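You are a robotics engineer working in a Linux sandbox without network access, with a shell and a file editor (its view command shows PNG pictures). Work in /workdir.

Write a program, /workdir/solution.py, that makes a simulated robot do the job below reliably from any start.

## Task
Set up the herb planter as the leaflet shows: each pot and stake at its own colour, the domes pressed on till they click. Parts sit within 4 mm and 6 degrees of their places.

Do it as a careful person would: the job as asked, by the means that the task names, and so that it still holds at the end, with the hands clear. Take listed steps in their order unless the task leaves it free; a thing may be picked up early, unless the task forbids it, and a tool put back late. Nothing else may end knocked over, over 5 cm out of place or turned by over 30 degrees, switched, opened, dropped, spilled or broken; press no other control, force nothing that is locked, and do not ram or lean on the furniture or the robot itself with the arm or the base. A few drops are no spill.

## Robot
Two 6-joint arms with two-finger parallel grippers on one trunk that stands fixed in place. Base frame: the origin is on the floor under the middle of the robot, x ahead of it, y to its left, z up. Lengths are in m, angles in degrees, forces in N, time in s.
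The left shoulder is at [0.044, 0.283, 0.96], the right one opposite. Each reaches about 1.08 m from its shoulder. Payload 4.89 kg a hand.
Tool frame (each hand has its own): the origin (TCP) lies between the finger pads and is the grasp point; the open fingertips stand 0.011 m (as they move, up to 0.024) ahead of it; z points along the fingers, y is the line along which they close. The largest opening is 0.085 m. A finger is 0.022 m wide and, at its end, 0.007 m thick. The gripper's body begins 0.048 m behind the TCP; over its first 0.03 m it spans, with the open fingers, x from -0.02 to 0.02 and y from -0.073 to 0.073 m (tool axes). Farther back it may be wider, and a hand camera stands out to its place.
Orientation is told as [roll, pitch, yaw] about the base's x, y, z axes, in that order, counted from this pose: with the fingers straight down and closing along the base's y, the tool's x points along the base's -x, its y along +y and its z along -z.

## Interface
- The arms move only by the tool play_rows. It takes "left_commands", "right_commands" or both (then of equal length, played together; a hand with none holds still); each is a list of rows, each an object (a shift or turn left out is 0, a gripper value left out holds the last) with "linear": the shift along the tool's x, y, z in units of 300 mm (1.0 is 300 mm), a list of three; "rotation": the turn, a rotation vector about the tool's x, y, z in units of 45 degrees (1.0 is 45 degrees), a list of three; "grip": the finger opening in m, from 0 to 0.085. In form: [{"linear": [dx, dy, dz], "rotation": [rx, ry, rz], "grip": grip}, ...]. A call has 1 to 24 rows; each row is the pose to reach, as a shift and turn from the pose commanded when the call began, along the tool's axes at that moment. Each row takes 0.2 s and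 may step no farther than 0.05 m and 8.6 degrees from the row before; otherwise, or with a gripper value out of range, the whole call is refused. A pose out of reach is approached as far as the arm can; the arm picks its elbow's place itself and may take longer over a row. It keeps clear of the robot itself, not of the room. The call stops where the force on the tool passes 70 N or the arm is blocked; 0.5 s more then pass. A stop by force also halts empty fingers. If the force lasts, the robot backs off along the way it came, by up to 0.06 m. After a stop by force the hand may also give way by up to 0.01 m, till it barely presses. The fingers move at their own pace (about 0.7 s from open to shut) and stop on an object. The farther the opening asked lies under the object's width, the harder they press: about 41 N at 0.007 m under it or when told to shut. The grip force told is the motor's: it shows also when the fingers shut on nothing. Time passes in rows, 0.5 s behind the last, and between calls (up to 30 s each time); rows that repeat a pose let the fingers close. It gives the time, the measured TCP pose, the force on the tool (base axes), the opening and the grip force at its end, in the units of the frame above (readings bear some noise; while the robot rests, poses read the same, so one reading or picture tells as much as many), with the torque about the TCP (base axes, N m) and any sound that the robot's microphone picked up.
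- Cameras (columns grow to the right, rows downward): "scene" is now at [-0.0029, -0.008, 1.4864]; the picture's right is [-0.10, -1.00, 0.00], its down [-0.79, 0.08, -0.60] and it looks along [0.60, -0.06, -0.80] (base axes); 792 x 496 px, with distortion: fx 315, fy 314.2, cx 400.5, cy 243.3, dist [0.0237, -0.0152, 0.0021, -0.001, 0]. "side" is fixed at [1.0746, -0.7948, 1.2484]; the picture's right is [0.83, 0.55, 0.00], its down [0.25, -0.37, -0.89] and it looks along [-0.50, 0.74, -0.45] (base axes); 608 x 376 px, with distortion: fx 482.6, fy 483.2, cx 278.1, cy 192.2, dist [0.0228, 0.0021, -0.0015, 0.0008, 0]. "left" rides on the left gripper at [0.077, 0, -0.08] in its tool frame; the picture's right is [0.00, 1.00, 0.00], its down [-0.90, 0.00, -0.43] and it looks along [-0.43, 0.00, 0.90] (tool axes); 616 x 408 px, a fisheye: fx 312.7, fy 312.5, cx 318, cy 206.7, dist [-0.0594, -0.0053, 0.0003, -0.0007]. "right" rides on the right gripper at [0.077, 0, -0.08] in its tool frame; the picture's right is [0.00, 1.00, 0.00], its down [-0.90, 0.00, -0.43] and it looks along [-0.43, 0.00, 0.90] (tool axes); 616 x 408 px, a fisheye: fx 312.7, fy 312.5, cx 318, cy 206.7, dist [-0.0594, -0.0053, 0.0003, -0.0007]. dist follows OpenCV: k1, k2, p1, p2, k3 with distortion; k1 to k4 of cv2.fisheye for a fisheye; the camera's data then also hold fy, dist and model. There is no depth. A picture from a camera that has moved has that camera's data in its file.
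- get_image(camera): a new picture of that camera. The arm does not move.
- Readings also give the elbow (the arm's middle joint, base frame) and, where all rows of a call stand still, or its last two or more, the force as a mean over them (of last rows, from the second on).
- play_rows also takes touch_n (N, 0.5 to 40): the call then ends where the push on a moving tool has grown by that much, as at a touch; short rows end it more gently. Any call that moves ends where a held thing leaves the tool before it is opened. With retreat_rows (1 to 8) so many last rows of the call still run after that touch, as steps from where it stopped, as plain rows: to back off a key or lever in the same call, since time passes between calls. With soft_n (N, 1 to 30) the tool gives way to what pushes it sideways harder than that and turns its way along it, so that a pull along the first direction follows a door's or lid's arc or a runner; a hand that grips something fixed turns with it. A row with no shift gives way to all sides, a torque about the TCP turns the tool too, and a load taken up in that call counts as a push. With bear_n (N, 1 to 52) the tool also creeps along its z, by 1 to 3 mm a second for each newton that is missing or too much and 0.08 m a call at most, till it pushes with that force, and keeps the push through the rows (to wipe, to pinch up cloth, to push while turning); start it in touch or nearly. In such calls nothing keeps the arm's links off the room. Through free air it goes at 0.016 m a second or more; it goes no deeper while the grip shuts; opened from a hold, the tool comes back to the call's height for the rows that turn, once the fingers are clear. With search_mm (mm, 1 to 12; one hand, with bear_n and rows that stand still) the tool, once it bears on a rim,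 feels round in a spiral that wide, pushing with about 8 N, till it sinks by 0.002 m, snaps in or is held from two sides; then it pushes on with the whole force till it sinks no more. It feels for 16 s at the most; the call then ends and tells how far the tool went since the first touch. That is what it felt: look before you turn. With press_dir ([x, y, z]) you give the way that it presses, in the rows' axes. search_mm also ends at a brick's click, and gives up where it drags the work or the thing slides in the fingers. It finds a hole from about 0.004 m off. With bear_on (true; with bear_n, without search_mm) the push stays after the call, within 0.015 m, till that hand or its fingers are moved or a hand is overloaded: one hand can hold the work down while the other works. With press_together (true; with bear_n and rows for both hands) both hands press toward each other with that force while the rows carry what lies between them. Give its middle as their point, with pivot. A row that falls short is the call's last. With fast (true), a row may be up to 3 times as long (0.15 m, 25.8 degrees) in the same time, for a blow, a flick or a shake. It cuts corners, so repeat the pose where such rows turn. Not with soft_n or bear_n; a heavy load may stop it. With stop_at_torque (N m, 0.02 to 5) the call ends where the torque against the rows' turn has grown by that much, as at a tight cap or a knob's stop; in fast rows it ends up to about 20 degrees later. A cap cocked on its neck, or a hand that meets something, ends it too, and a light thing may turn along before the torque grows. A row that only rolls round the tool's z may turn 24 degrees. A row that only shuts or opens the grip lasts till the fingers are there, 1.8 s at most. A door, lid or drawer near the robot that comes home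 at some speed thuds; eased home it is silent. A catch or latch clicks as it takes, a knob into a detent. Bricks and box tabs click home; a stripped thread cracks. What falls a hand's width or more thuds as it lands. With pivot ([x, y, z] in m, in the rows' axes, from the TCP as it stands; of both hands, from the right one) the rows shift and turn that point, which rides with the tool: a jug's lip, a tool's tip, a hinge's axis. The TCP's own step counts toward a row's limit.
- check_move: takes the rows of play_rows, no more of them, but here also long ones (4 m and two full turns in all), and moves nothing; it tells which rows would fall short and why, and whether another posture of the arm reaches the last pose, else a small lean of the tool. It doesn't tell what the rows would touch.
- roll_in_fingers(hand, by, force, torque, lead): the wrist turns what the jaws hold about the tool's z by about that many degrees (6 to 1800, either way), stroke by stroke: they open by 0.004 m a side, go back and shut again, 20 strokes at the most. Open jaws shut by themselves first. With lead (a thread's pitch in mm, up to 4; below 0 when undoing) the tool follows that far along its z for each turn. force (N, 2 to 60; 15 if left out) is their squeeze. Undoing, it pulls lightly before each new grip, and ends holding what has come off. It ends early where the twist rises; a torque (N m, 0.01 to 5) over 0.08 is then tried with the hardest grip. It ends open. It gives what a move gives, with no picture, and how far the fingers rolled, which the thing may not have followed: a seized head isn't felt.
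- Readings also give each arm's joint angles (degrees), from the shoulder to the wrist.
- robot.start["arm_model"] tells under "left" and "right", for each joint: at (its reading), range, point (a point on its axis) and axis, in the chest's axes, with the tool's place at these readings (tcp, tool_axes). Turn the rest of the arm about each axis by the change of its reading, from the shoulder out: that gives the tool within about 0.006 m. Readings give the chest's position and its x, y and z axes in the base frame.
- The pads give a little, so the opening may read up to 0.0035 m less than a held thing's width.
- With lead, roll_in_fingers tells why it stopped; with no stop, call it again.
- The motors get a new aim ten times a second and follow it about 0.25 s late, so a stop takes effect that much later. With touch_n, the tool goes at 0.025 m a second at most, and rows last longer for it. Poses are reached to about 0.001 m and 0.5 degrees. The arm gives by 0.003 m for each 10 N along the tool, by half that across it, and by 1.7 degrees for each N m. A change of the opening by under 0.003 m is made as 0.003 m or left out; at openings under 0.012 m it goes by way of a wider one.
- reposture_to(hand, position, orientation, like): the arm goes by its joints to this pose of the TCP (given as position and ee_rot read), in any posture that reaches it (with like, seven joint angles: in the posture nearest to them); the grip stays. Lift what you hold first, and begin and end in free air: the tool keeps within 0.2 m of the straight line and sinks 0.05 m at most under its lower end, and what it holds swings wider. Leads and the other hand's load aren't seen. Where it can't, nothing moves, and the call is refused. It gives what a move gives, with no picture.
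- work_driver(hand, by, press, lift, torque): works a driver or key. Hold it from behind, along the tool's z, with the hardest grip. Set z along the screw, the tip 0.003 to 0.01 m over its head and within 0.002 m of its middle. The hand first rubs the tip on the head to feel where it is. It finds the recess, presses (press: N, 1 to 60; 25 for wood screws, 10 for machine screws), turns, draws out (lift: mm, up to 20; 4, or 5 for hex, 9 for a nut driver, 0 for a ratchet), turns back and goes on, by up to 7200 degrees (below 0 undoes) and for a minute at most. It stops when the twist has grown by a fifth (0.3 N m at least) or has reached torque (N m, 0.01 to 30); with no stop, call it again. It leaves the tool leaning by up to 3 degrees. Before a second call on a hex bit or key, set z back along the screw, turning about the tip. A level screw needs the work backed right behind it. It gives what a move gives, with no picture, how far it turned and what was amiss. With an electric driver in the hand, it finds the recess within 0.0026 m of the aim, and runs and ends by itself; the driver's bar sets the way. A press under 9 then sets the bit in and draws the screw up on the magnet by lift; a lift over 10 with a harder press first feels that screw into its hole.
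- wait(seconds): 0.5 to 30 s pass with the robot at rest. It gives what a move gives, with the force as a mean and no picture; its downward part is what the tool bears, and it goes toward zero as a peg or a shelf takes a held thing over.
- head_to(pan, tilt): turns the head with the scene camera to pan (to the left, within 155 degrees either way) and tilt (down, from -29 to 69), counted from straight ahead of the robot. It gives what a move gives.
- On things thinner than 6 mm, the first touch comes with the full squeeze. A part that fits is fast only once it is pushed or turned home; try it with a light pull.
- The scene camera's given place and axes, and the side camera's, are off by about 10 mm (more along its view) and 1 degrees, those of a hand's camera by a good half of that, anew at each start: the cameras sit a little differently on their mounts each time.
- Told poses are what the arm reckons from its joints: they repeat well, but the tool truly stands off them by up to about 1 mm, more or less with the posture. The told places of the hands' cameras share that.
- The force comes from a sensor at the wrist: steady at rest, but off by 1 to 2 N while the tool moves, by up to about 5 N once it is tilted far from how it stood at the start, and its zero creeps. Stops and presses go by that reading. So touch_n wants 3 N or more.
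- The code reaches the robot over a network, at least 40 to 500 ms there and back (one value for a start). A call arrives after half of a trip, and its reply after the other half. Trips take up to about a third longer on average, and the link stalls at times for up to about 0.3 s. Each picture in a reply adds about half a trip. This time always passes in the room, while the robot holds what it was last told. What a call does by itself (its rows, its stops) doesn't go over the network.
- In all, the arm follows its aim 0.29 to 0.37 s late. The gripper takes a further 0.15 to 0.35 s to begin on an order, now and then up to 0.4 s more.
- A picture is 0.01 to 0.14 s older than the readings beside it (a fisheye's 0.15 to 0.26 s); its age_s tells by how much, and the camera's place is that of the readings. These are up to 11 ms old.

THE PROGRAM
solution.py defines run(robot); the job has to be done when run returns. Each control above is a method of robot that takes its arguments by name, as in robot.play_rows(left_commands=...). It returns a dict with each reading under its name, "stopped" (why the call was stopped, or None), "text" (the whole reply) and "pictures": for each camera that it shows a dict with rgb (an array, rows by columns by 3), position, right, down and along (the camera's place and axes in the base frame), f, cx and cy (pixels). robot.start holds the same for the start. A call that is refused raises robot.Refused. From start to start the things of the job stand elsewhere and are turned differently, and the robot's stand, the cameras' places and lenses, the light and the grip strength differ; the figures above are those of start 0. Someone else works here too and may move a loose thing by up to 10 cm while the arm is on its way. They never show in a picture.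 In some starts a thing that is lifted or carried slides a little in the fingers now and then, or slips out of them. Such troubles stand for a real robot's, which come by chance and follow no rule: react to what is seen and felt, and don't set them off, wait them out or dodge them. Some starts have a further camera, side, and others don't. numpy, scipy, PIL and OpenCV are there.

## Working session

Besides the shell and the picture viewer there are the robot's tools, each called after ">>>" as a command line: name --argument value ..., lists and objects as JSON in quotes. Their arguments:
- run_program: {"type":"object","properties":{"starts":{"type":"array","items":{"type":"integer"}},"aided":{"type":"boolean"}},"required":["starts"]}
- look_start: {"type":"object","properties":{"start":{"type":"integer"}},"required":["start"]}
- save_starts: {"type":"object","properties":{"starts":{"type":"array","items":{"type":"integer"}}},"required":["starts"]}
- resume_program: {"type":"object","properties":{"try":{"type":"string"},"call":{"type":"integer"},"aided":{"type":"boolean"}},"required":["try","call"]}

Start 0 reads:
time_s: 0.0
left_position: [0.6423, 0.2158, 1.0504]
left_ee_rot: [0.0, 0.0, 0.0]
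left_contact_force: [0.0, 0.0, 0.0]
left_wrist_torque: [0.0, 0.0, 0.0]
left_opening: 0.0851
left_grasp_force: 0.1
left_joint angles: [6.8, 16.1, 0.0, 85.1, 101.2, 90.0, 6.8]
left_elbow: [0.1759, 0.3989, 1.368]
right_position: [0.5104, -0.3324, 1.0969]
right_ee_rot: [0.0, 0.0, 0.0]
right_contact_force: [0.0, 0.0, 0.0]
right_wrist_torque: [0.0, 0.0, 0.0]
right_opening: 0.0851
right_grasp_force: 0.2
right_joint angles: [-6.0, -6.9, 0.0, 103.2, 96.3, 90.0, -6.0]
right_elbow: [0.01, -0.408, 1.3819]
chest position: [-0.0001, 0.0, 0.9601]
chest axes: [[1.0, -0.0002, 0.0], [0.0002, 1.0, 0.0], [0.0, 0.0, 1.0]]
head pan, tilt: [-5.5, 52.8]
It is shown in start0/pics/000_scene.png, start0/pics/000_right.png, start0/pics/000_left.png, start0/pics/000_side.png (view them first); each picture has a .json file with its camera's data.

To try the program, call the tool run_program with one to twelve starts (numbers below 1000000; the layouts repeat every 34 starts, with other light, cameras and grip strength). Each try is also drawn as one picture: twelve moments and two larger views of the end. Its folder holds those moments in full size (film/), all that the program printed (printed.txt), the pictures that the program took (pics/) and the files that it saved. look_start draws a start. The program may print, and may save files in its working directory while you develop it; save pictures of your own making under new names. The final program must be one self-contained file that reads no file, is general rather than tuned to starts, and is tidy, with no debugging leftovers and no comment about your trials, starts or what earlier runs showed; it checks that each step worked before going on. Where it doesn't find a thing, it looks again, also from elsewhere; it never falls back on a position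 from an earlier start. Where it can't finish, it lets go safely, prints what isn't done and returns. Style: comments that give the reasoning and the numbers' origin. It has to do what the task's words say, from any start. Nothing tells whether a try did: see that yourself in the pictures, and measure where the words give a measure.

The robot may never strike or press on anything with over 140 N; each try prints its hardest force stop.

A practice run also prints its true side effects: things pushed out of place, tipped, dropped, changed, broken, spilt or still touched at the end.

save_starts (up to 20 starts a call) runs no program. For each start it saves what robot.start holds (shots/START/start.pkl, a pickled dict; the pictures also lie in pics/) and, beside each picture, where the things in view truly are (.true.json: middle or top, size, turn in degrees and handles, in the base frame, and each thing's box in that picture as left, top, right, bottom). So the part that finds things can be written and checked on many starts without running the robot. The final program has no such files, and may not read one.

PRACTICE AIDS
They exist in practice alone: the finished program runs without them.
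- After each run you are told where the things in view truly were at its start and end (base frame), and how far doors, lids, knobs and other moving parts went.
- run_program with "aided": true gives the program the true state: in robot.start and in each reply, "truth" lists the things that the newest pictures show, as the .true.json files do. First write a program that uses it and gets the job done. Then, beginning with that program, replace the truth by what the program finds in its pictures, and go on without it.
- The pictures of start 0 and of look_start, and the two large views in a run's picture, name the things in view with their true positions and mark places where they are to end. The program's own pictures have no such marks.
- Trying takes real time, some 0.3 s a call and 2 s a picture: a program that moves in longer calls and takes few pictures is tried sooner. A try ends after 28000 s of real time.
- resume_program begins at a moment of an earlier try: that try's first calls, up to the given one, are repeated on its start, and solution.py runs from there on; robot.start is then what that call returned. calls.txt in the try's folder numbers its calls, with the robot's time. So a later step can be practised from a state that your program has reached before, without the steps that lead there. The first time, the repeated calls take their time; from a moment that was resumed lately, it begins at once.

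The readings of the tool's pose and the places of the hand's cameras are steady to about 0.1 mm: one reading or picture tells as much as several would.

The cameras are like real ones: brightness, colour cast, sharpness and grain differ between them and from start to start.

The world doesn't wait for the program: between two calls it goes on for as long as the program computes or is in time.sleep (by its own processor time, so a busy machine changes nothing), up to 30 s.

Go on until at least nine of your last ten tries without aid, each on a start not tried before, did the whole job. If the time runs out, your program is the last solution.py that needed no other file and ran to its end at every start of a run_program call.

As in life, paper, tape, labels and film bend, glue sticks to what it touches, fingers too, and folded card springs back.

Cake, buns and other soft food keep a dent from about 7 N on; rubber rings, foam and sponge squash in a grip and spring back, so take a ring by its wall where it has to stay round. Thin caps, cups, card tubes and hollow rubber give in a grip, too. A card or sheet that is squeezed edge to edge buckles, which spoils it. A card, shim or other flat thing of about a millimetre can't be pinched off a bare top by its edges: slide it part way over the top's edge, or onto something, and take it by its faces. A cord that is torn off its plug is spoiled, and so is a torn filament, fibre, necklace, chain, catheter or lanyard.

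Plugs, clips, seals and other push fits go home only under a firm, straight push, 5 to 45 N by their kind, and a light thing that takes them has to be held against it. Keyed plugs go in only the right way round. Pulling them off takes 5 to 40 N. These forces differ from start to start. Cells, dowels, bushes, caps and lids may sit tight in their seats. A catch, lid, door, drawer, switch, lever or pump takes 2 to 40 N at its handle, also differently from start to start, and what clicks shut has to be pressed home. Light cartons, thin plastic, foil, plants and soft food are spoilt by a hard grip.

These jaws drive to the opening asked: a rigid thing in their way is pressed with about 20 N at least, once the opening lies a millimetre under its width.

```bash
cd /workdir; ls -laR . | head -50; for f in start0/pics/*.json; do echo $f; cat $f; echo; done; nproc; python3 -V; pip list 2>/dev/null
```

```text
.:
total 16
drwxr-xr-x  4 agent agent 4096 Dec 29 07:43 .
drwxr-xr-x 22 root  root  4096 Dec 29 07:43 ..
drwxr-xr-x  2 agent agent 4096 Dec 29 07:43 pics
drwxr-xr-x  3 agent agent 4096 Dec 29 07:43 start0

./pics:
total 8
drwxr-xr-x 2 agent agent 4096 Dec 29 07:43 .
drwxr-xr-x 4 agent agent 4096 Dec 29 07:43 ..

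./start0:
total 12
drwxr-xr-x 3 agent agent 4096 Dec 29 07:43 .
drwxr-xr-x 4 agent agent 4096 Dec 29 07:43 ..
drwxr-xr-x 2 agent agent 4096 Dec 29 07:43 pics

./start0/pics:
total 1828
drwxr-xr-x 2 agent agent   4096 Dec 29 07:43 .
drwxr-xr-x 3 agent agent   4096 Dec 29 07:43 ..
-rw-r--r-- 1 agent agent    270 Jan  1  1970 000_left.json
-rw-r--r-- 1 agent agent 407593 Jan  1  1970 000_left.png
-rw-r--r-- 1 agent agent    274 Jan  1  1970 000_right.json
-rw-r--r-- 1 agent agent 420899 Jan  1  1970 000_right.png
-rw-r--r-- 1 agent agent    278 Jan  1  1970 000_scene.json
-rw-r--r-- 1 agent agent 615496 Jan  1  1970 000_scene.png
-rw-r--r-- 1 agent agent    276 Jan  1  1970 000_side.json
-rw-r--r-- 1 agent agent 396341 Jan  1  1970 000_side.png
start0/pics/000_left.json
{"position": [0.5661, 0.216, 1.1292], "right": [-0.0004, 1.0, 0.0004], "down": [0.903, 0.0002, 0.4296], "along": [0.4296, 0.0005, -0.903], "f": 312.7, "cx": 318.0, "cy": 206.7, "fy": 312.5, "dist": [-0.0594, -0.0053, 0.0003, -0.0007], "model": "fisheye", "age_s": 0.212}
start0/pics/000_right.json
{"position": [0.4334, -0.3326, 1.1764], "right": [0.0002, 1.0, 0.0011], "down": [0.9027, -0.0007, 0.4301], "along": [0.4301, 0.0008, -0.9027], "f": 312.7, "cx": 318.0, "cy": 206.7, "fy": 312.5, "dist": [-0.0594, -0.0053, 0.0003, -0.0007], "model": "fisheye", "age_s": 0.193}
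start0/pics/000_scene.json
{"position": [-0.0029, -0.008, 1.4864], "right": [-0.0962, -0.9954, 0.0], "down": [-0.7931, 0.0766, -0.6043], "along": [0.6015, -0.0581, -0.7968], "f": 315.0, "cx": 400.5, "cy": 243.3, "fy": 314.2, "dist": [0.0237, -0.0152, 0.0021, -0.001, 0], "model": "radial", "age_s": 0.021}
start0/pics/000_side.json
{"position": [1.0746, -0.7948, 1.2484], "right": [0.8326, 0.5539, 0.0], "down": [0.2477, -0.3722, -0.8945], "along": [-0.4955, 0.7447, -0.4471], "f": 482.6, "cx": 278.1, "cy": 192.2, "fy": 483.2, "dist": [0.0228, 0.0021, -0.0015, 0.0008, 0], "model": "radial", "age_s": 0.027}
2
Python 3.13.15
```

View /workdir/start0/pics/000_scene.png

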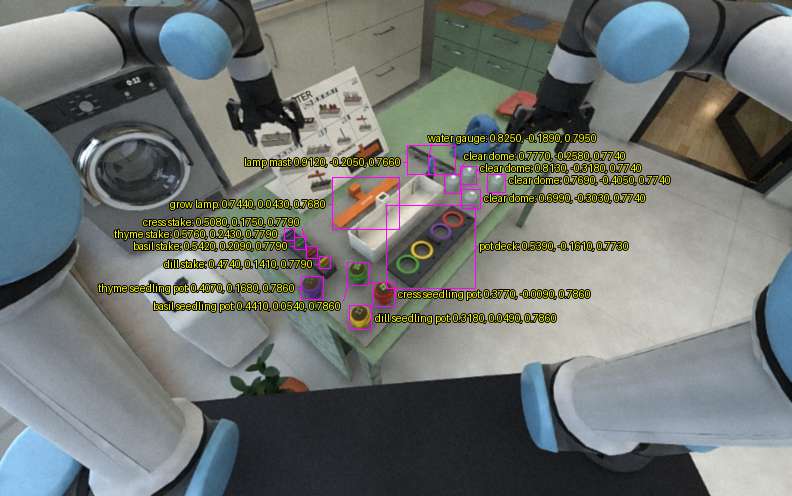

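View /workdir/start0/pics/000_right.png

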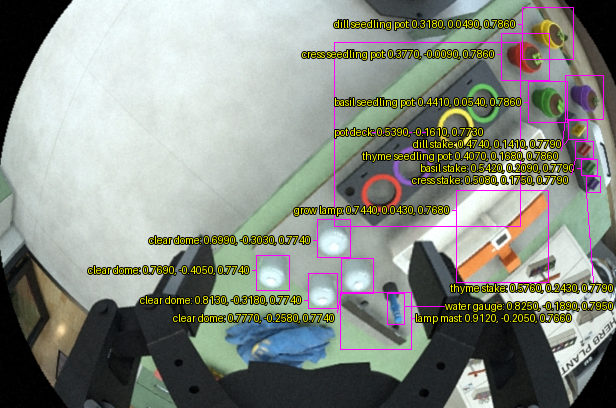

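View /workdir/start0/pics/000_left.png

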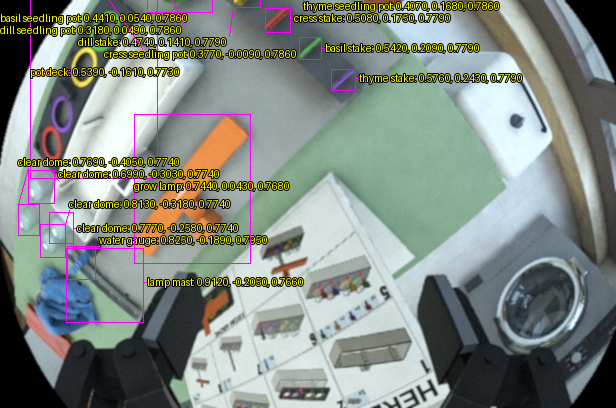

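View /workdir/start0/pics/000_side.png

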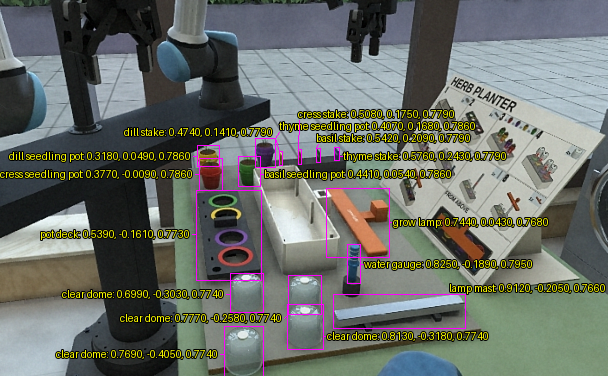

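>>> save_starts --starts '[0,1,2,3,4,5,6,7,8,9,10,11,12,13,14,15,16,17,18,19]'

```text
shots/0: start.pkl, pics/000_scene.true.json, pics/000_right.true.json, pics/000_left.true.json, pics/000_side.true.json
shots/1: start.pkl, pics/000_scene.true.json, pics/000_right.true.json, pics/000_left.true.json, pics/000_side.true.json
shots/2: start.pkl, pics/000_scene.true.json, pics/000_right.true.json, pics/000_left.true.json, pics/000_side.true.json
shots/3: start.pkl, pics/000_scene.true.json, pics/000_right.true.json, pics/000_left.true.json, pics/000_side.true.json
shots/4: start.pkl, pics/000_scene.true.json, pics/000_right.true.json, pics/000_left.true.json, pics/000_side.true.json
shots/5: start.pkl, pics/000_scene.true.json, pics/000_right.true.json, pics/000_left.true.json, pics/000_side.true.json
shots/6: start.pkl, pics/000_scene.true.json, pics/000_right.true.json, pics/000_left.true.json, pics/000_side.true.json
shots/7: start.pkl, pics/000_scene.true.json, pics/000_right.true.json, pics/000_left.true.json, pics/000_side.true.json
shots/8: start.pkl, pics/000_scene.true.json, pics/000_right.true.json, pics/000_left.true.json, pics/000_side.true.json
shots/9: start.pkl, pics/000_scene.true.json, pics/000_right.true.json, pics/000_left.true.json, pics/000_side.true.json
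shots/10: start.pkl, pics/000_scene.true.json, pics/000_right.true.json, pics/000_left.true.json, pics/000_side.true.json
shots/11: start.pkl, pics/000_scene.true.json, pics/000_right.true.json, pics/000_left.true.json, pics/000_side.true.json
shots/12: start.pkl, pics/000_scene.true.json, pics/000_right.true.json, pics/000_left.true.json, pics/000_side.true.json
shots/13: start.pkl, pics/000_scene.true.json, pics/000_right.true.json, pics/000_left.true.json, pics/000_side.true.json
shots/14: start.pkl, pics/000_scene.true.json, pics/000_right.true.json, pics/000_left.true.json, pics/000_side.true.json
shots/15: start.pkl, pics/000_scene.true.json, pics/000_right.true.json, pics/000_left.true.json, pics/000_side.true.json
shots/16: start.pkl, pics/000_scene.true.json, pics/000_right.true.json, pics/000_left.true.json, pics/000_side.true.json
shots/17: start.pkl, pics/000_scene.true.json, pics/000_right.true.json, pics/000_left.true.json, pics/000_side.true.json
shots/18: start.pkl, pics/000_scene.true.json, pics/000_right.true.json, pics/000_left.true.json, pics/000_side.true.json
shots/19: start.pkl, pics/000_scene.true.json, pics/000_right.true.json, pics/000_left.true.json, pics/000_side.true.json
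```

>>> save_starts --starts '[20,21,22,23,24,25,26,27,28,29,30,31,32,33]'

```text
shots/20: start.pkl, pics/000_scene.true.json, pics/000_right.true.json, pics/000_left.true.json, pics/000_side.true.json
shots/21: start.pkl, pics/000_scene.true.json, pics/000_right.true.json, pics/000_left.true.json, pics/000_side.true.json
shots/22: start.pkl, pics/000_scene.true.json, pics/000_right.true.json, pics/000_left.true.json, pics/000_side.true.json
shots/23: start.pkl, pics/000_scene.true.json, pics/000_right.true.json, pics/000_left.true.json, pics/000_side.true.json
shots/24: start.pkl, pics/000_scene.true.json, pics/000_right.true.json, pics/000_left.true.json, pics/000_side.true.json
shots/25: start.pkl, pics/000_scene.true.json, pics/000_right.true.json, pics/000_left.true.json, pics/000_side.true.json
shots/26: start.pkl, pics/000_scene.true.json, pics/000_right.true.json, pics/000_left.true.json, pics/000_side.true.json
shots/27: start.pkl, pics/000_scene.true.json, pics/000_right.true.json, pics/000_left.true.json, pics/000_side.true.json
shots/28: start.pkl, pics/000_scene.true.json, pics/000_right.true.json, pics/000_left.true.json, pics/000_side.true.json
shots/29: start.pkl, pics/000_scene.true.json, pics/000_right.true.json, pics/000_left.true.json, pics/000_side.true.json
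shots/30: start.pkl, pics/000_scene.true.json, pics/000_right.true.json, pics/000_left.true.json, pics/000_side.true.json
shots/31: start.pkl, pics/000_scene.true.json, pics/000_right.true.json, pics/000_left.true.json, pics/000_side.true.json
shots/32: start.pkl, pics/000_scene.true.json, pics/000_right.true.json, pics/000_left.true.json, pics/000_side.true.json
shots/33: start.pkl, pics/000_scene.true.json, pics/000_right.true.json, pics/000_left.true.json, pics/000_side.true.json
```

```bash
cd /workdir; ls shots/0/pics; cat shots/0/pics/000_scene.true.json; echo; python3 -c "
import pickle
s=pickle.load(open('shots/0/start.pkl','rb'))
for k,v in s.items():
    if k=='pictures':
        for c,p in v.items(): print(c,{a:(b if a!='rgb' else b.shape) for a,b in p.items()})
    else: print(k,':',v)
"; python3 -c "import cv2,scipy,numpy;print(cv2.__version__,scipy.__version__,numpy.__version__)"; python3 -c "import matplotlib"; python3 -c "import torch"; python3 -c "import sklearn"; free -g
```

```text
000_left.json
000_left.png
000_left.true.json
000_right.json
000_right.png
000_right.true.json
000_scene.json
000_scene.png
000_scene.true.json
000_side.json
000_side.png
000_side.true.json
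{"time_s": 0.0, "things": [{"name": "pot deck", "centre": [0.539, -0.161, 0.773], "size": [0.31, 0.09, 0.028], "yaw": -45.0, "tilt": 0, "foot_top_z": [0.759, 0.787], "box": [386, 205, 475, 288]}, {"name": "basil seedling pot", "centre": [0.441, 0.054, 0.786], "size": [0.052, 0.052, 0.07], "yaw": -45.0, "tilt": 0, "foot_top_z": [0.751, 0.821], "box": [347, 262, 368, 285]}, {"name": "basil stake", "centre": [0.542, 0.209, 0.779], "size": [0.03, 0.003, 0.056], "yaw": -45.0, "tilt": 0, "foot_top_z": [0.751, 0.807], "box": [294, 237, 305, 249]}, {"name": "dill seedling pot", "centre": [0.318, 0.049, 0.786], "size": [0.052, 0.052, 0.07], "yaw": -45.0, "tilt": 0, "foot_top_z": [0.751, 0.821], "box": [349, 305, 371, 329]}, {"name": "dill stake", "centre": [0.474, 0.141, 0.779], "size": [0.03, 0.003, 0.056], "yaw": -45.0, "tilt": 0, "foot_top_z": [0.751, 0.807], "box": [319, 256, 330, 268]}, {"name": "thyme seedling pot", "centre": [0.407, 0.168, 0.786], "size": [0.052, 0.052, 0.07], "yaw": -11.0, "tilt": 0, "foot_top_z": [0.751, 0.821], "box": [301, 276, 323, 299]}, {"name": "thyme stake", "centre": [0.576, 0.243, 0.779], "size": [0.03, 0.003, 0.056], "yaw": -45.0, "tilt": 0, "foot_top_z": [0.751, 0.807], "box": [284, 228, 294, 240]}, {"name": "cress seedling pot", "centre": [0.377, -0.009, 0.786], "size": [0.052, 0.052, 0.07], "yaw": -45.0, "tilt": 0, "foot_top_z": [0.751, 0.821], "box": [373, 282, 394, 306]}, {"name": "cress stake", "centre": [0.508, 0.175, 0.779], "size": [0.03, 0.003, 0.056], "yaw": -45.0, "tilt": 0, "foot_top_z": [0.751, 0.807], "box": [306, 246, 317, 258]}, {"name": "water gauge", "centre": [0.825, -0.189, 0.795], "size": [0.019, 0.019, 0.089], "yaw": -45.0, "tilt": 0, "foot_top_z": [0.751, 0.84], "box": [428, 157, 434, 174]}, {"name": "lamp mast", "centre":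 [0.912, -0.205, 0.766], "size": [0.022, 0.014, 0.2], "yaw": -45.0, "tilt": 90, "foot_top_z": [0.759, 0.773], "box": [407, 145, 455, 174]}, {"name": "grow lamp", "centre": [0.744, 0.043, 0.768], "size": [0.27, 0.089, 0.034], "yaw": -45.0, "tilt": 0, "foot_top_z": [0.751, 0.785], "box": [332, 177, 399, 229]}, {"name": "clear dome", "centre": [0.777, -0.258, 0.774], "size": [0.051, 0.051, 0.047], "yaw": -54.0, "tilt": 0, "foot_top_z": [0.751, 0.798], "box": [444, 174, 460, 193]}, {"name": "clear dome", "centre": [0.769, -0.405, 0.774], "size": [0.051, 0.051, 0.047], "yaw": -169.0, "tilt": 0, "foot_top_z": [0.751, 0.798], "box": [487, 174, 505, 192]}, {"name": "clear dome", "centre": [0.813, -0.318, 0.774], "size": [0.051, 0.051, 0.047], "yaw": -45.0, "tilt": 0, "foot_top_z": [0.751, 0.798], "box": [460, 166, 476, 184]}, {"name": "clear dome", "centre": [0.699, -0.303, 0.774], "size": [0.051, 0.051, 0.047], "yaw": -55.0, "tilt": 0, "foot_top_z": [0.751, 0.798], "box": [461, 189, 480, 208]}]}
stopped : None
text : time_s: 0.0
left_position: [0.6423, 0.2158, 1.0504]
left_ee_rot: [0.0, 0.0, 0.0]
left_contact_force: [0.0, 0.0, 0.0]
left_wrist_torque: [0.0, 0.0, 0.0]
left_opening: 0.0851
left_grasp_force: 0.1
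left_joint angles: [6.8, 16.1, 0.0, 85.1, 101.2, 90.0, 6.8]
left_elbow: [0.1759, 0.3989, 1.368]
right_position: [0.5104, -0.3324, 1.0969]
right_ee_rot: [0.0, 0.0, 0.0]
right_contact_force: [0.0, 0.0, 0.0]
right_wrist_torque: [0.0, 0.0, 0.0]
right_opening: 0.0851
right_grasp_force: 0.2
right_joint angles: [-6.0, -6.9, 0.0, 103.2, 96.3, 90.0, -6.0]
right_elbow: [0.01, -0.408, 1.3819]
chest position: [-0.0001, 0.0, 0.9601]
chest axes: [[1.0, -0.0002, 0.0], [0.0002, 1.0, 0.0], [0.0, 0.0, 1.0]]
head pan, tilt: [-5.5, 52.8]
time_s : 0.0
left_position : [0.6423, 0.2158, 1.0504]
left_ee_rot : [0.0, 0.0, 0.0]
left_contact_force : [0.0, 0.0, 0.0]
left_wrist_torque : [0.0, 0.0, 0.0]
left_opening : 0.0851
left_grasp_force : 0.1
left_joint angles : [6.8, 16.1, 0.0, 85.1, 101.2, 90.0, 6.8]
left_elbow : [0.1759, 0.3989, 1.368]
right_position : [0.5104, -0.3324, 1.0969]
right_ee_rot : [0.0, 0.0, 0.0]
right_contact_force : [0.0, 0.0, 0.0]
right_wrist_torque : [0.0, 0.0, 0.0]
right_opening : 0.0851
right_grasp_force : 0.2
right_joint angles : [-6.0, -6.9, 0.0, 103.2, 96.3, 90.0, -6.0]
right_elbow : [0.01, -0.408, 1.3819]
chest position : [-0.0001, 0.0, 0.9601]
chest axes : [[1.0, -0.0002, 0.0], [0.0002, 1.0, 0.0], [0.0, 0.0, 1.0]]
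head pan, tilt : [-5.5, 52.8]
scene {'position': array([-0.0029, -0.008 ,  1.4864]), 'right': array([-0.0962, -0.9954,  0.    ]), 'down': array([-0.7931,  0.0766, -0.6043]), 'along': array([ 0.6015, -0.0581, -0.7968]), 'f': 315.0, 'cx': 400.5, 'cy': 243.3, 'fy': 314.2, 'dist': array([ 0.0237, -0.0152,  0.0021, -0.001 ,  0.    ]), 'model': 'radial', 'age_s': 0.021, 'rgb': (496, 792, 3)}
right {'position': array([ 0.4334, -0.3326,  1.1764]), 'right': array([2.0e-04, 1.0e+00, 1.1e-03]), 'down': array([ 9.027e-01, -7.000e-04,  4.301e-01]), 'along': array([ 4.301e-01,  8.000e-04, -9.027e-01]), 'f': 312.7, 'cx': 318.0, 'cy': 206.7, 'fy': 312.5, 'dist': array([-0.0594, -0.0053,  0.0003, -0.0007]), 'model': 'fisheye', 'age_s': 0.193, 'rgb': (408, 616, 3)}
left {'position': array([0.5661, 0.216 , 1.1292]), 'right': array([-4.e-04,  1.e+00,  4.e-04]), 'down': array([9.030e-01, 2.000e-04, 4.296e-01]), 'along': array([ 4.296e-01,  5.000e-04, -9.030e-01]), 'f': 312.7, 'cx': 318.0, 'cy': 206.7, 'fy': 312.5, 'dist': array([-0.0594, -0.0053,  0.0003, -0.0007]), 'model': 'fisheye', 'age_s': 0.212, 'rgb': (408, 616, 3)}
side {'position': array([ 1.0746, -0.7948,  1.2484]), 'right': array([0.8326, 0.5539, 0.    ]), 'down': array([ 0.2477, -0.3722, -0.8945]), 'along': array([-0.4955,  0.7447, -0.4471]), 'f': 482.6, 'cx': 278.1, 'cy': 192.2, 'fy': 483.2, 'dist': array([ 0.0228,  0.0021, -0.0015,  0.0008,  0.    ]), 'model': 'radial', 'age_s': 0.027, 'rgb': (376, 608, 3)}
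arm_model : {'left': {'at': [6.76, 16.08, 0.0, 85.09, 101.17, 90.0, 6.8], 'range': [[-170.0, 170.0], [-95.0, 112.0], [0.0, 0.0], [2.0, 164.0], [-66.0, 273.0], [-170.0, 170.0], [-175.0, 175.0]], 'point': [[0.06, 0.42, 0.0], [0.0438, 0.283, 0.0], [0.0438, 0.283, 0.0], [0.1761, 0.3992, 0.4084], [0.558, 0.354, 0.3325], [0.5431, 0.2278, 0.3325], [0.6424, 0.2161, 0.2325]], 'axis': [[0.0, 0.0, -1.0], [0.1176, 0.9931, 0.0], [0.0, 0.0, 0.0], [0.1176, 0.9931, 0.0], [-0.1176, -0.9931, 0.0], [0.9931, -0.1176, 0.0], [0.0, 0.0, 1.0]], 'slides': [False, False, False, False, False, False, False], 'tcp': [0.6424, 0.2161, 0.0904], 'tool_axes': [[-1.0, -0.0007, 0.0], [-0.0007, 1.0, 0.0], [0.0, 0.0, -1.0]]}, 'right': {'at': [-5.98, -6.87, 0.0, 103.18, 96.32, 89.97, -5.98], 'range': [[-170.0, 170.0], [-95.0, 112.0], [0.0, 0.0], [2.0, 164.0], [-66.0, 273.0], [-170.0, 170.0], [-175.0, 175.0]], 'point': [[0.06, -0.42, 0.0], [0.0744, -0.2828, 0.0], [0.0744, -0.2828, 0.0], [0.0102, -0.4077, 0.4219], [0.3977, -0.4483, 0.3789], [0.4109, -0.322, 0.3789], [0.5104, -0.3324, 0.2789]], 'axis': [[0.0, 0.0, 1.0], [0.1041, 0.9946, 0.0], [0.0, 0.0, 0.0], [0.1041, 0.9946, 0.0], [-0.1041, -0.9946, 0.0], [-0.9946, 0.1041, -0.0003], [0.0003, 0.0005, -1.0]], 'slides': [False, False, False, False, False, False, False], 'tcp': [0.5104, -0.3323, 0.1369], 'tool_axes': [[-1.0, -0.0001, -0.0003], [-0.0001, 1.0, 0.0005], [0.0003, 0.0005, -1.0]]}}
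4.12.0 1.16.1 2.3.5
               total        used        free      shared  buff/cache   available
Mem:               3           0           3           0           0           3
Swap:              0           0           0Traceback (most recent call last):
  File "<string>", line 1, in <module>
    import matplotlib
ModuleNotFoundError: No module named 'matplotlib'
Traceback (most recent call last):
  File "<string>", line 1, in <module>
    import torch
ModuleNotFoundError: No module named 'torch'
Traceback (most recent call last):
  File "<string>", line 1, in <module>
    import sklearn
ModuleNotFoundError: No module named 'sklearn'
```

```bash
cd /workdir; mkdir -p v; cat > /workdir/mont.py <<'EOF'
import sys, cv2, numpy as np
def mont(files, cols, out, scale=1.0):
    ims=[cv2.imread(f) if isinstance(f,str) else f for f in files]
    ims=[cv2.resize(i,None,fx=scale,fy=scale,interpolation=cv2.INTER_AREA if scale<1 else cv2.INTER_CUBIC) for i in ims]
    h=max(i.shape[0] for i in ims); w=max(i.shape[1] for i in ims)
    rows=(len(ims)+cols-1)//cols
    M=np.zeros((rows*h,cols*w,3),np.uint8)
    for k,i in enumerate(ims):
        M[(k//cols)*h:(k//cols)*h+i.shape[0],(k%cols)*w:(k%cols)*w+i.shape[1]]=i
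    cv2.imwrite(out,M)
if __name__=='__main__':
    mont(sys.argv[4:],int(sys.argv[2]),sys.argv[1],float(sys.argv[3]))
EOF
python3 - <<'EOF'
import cv2
from mont import mont
mont([f'shots/{i}/pics/000_scene.png' for i in range(1,7)],2,'v/a.png')
im=cv2.imread('shots/0/pics/000_side.png')
cv2.imwrite('v/b.png',cv2.resize(im[50:376,150:608],None,fx=3.4,fy=3.4,interpolation=cv2.INTER_CUBIC))
EOF
```

```text
(no output)
```

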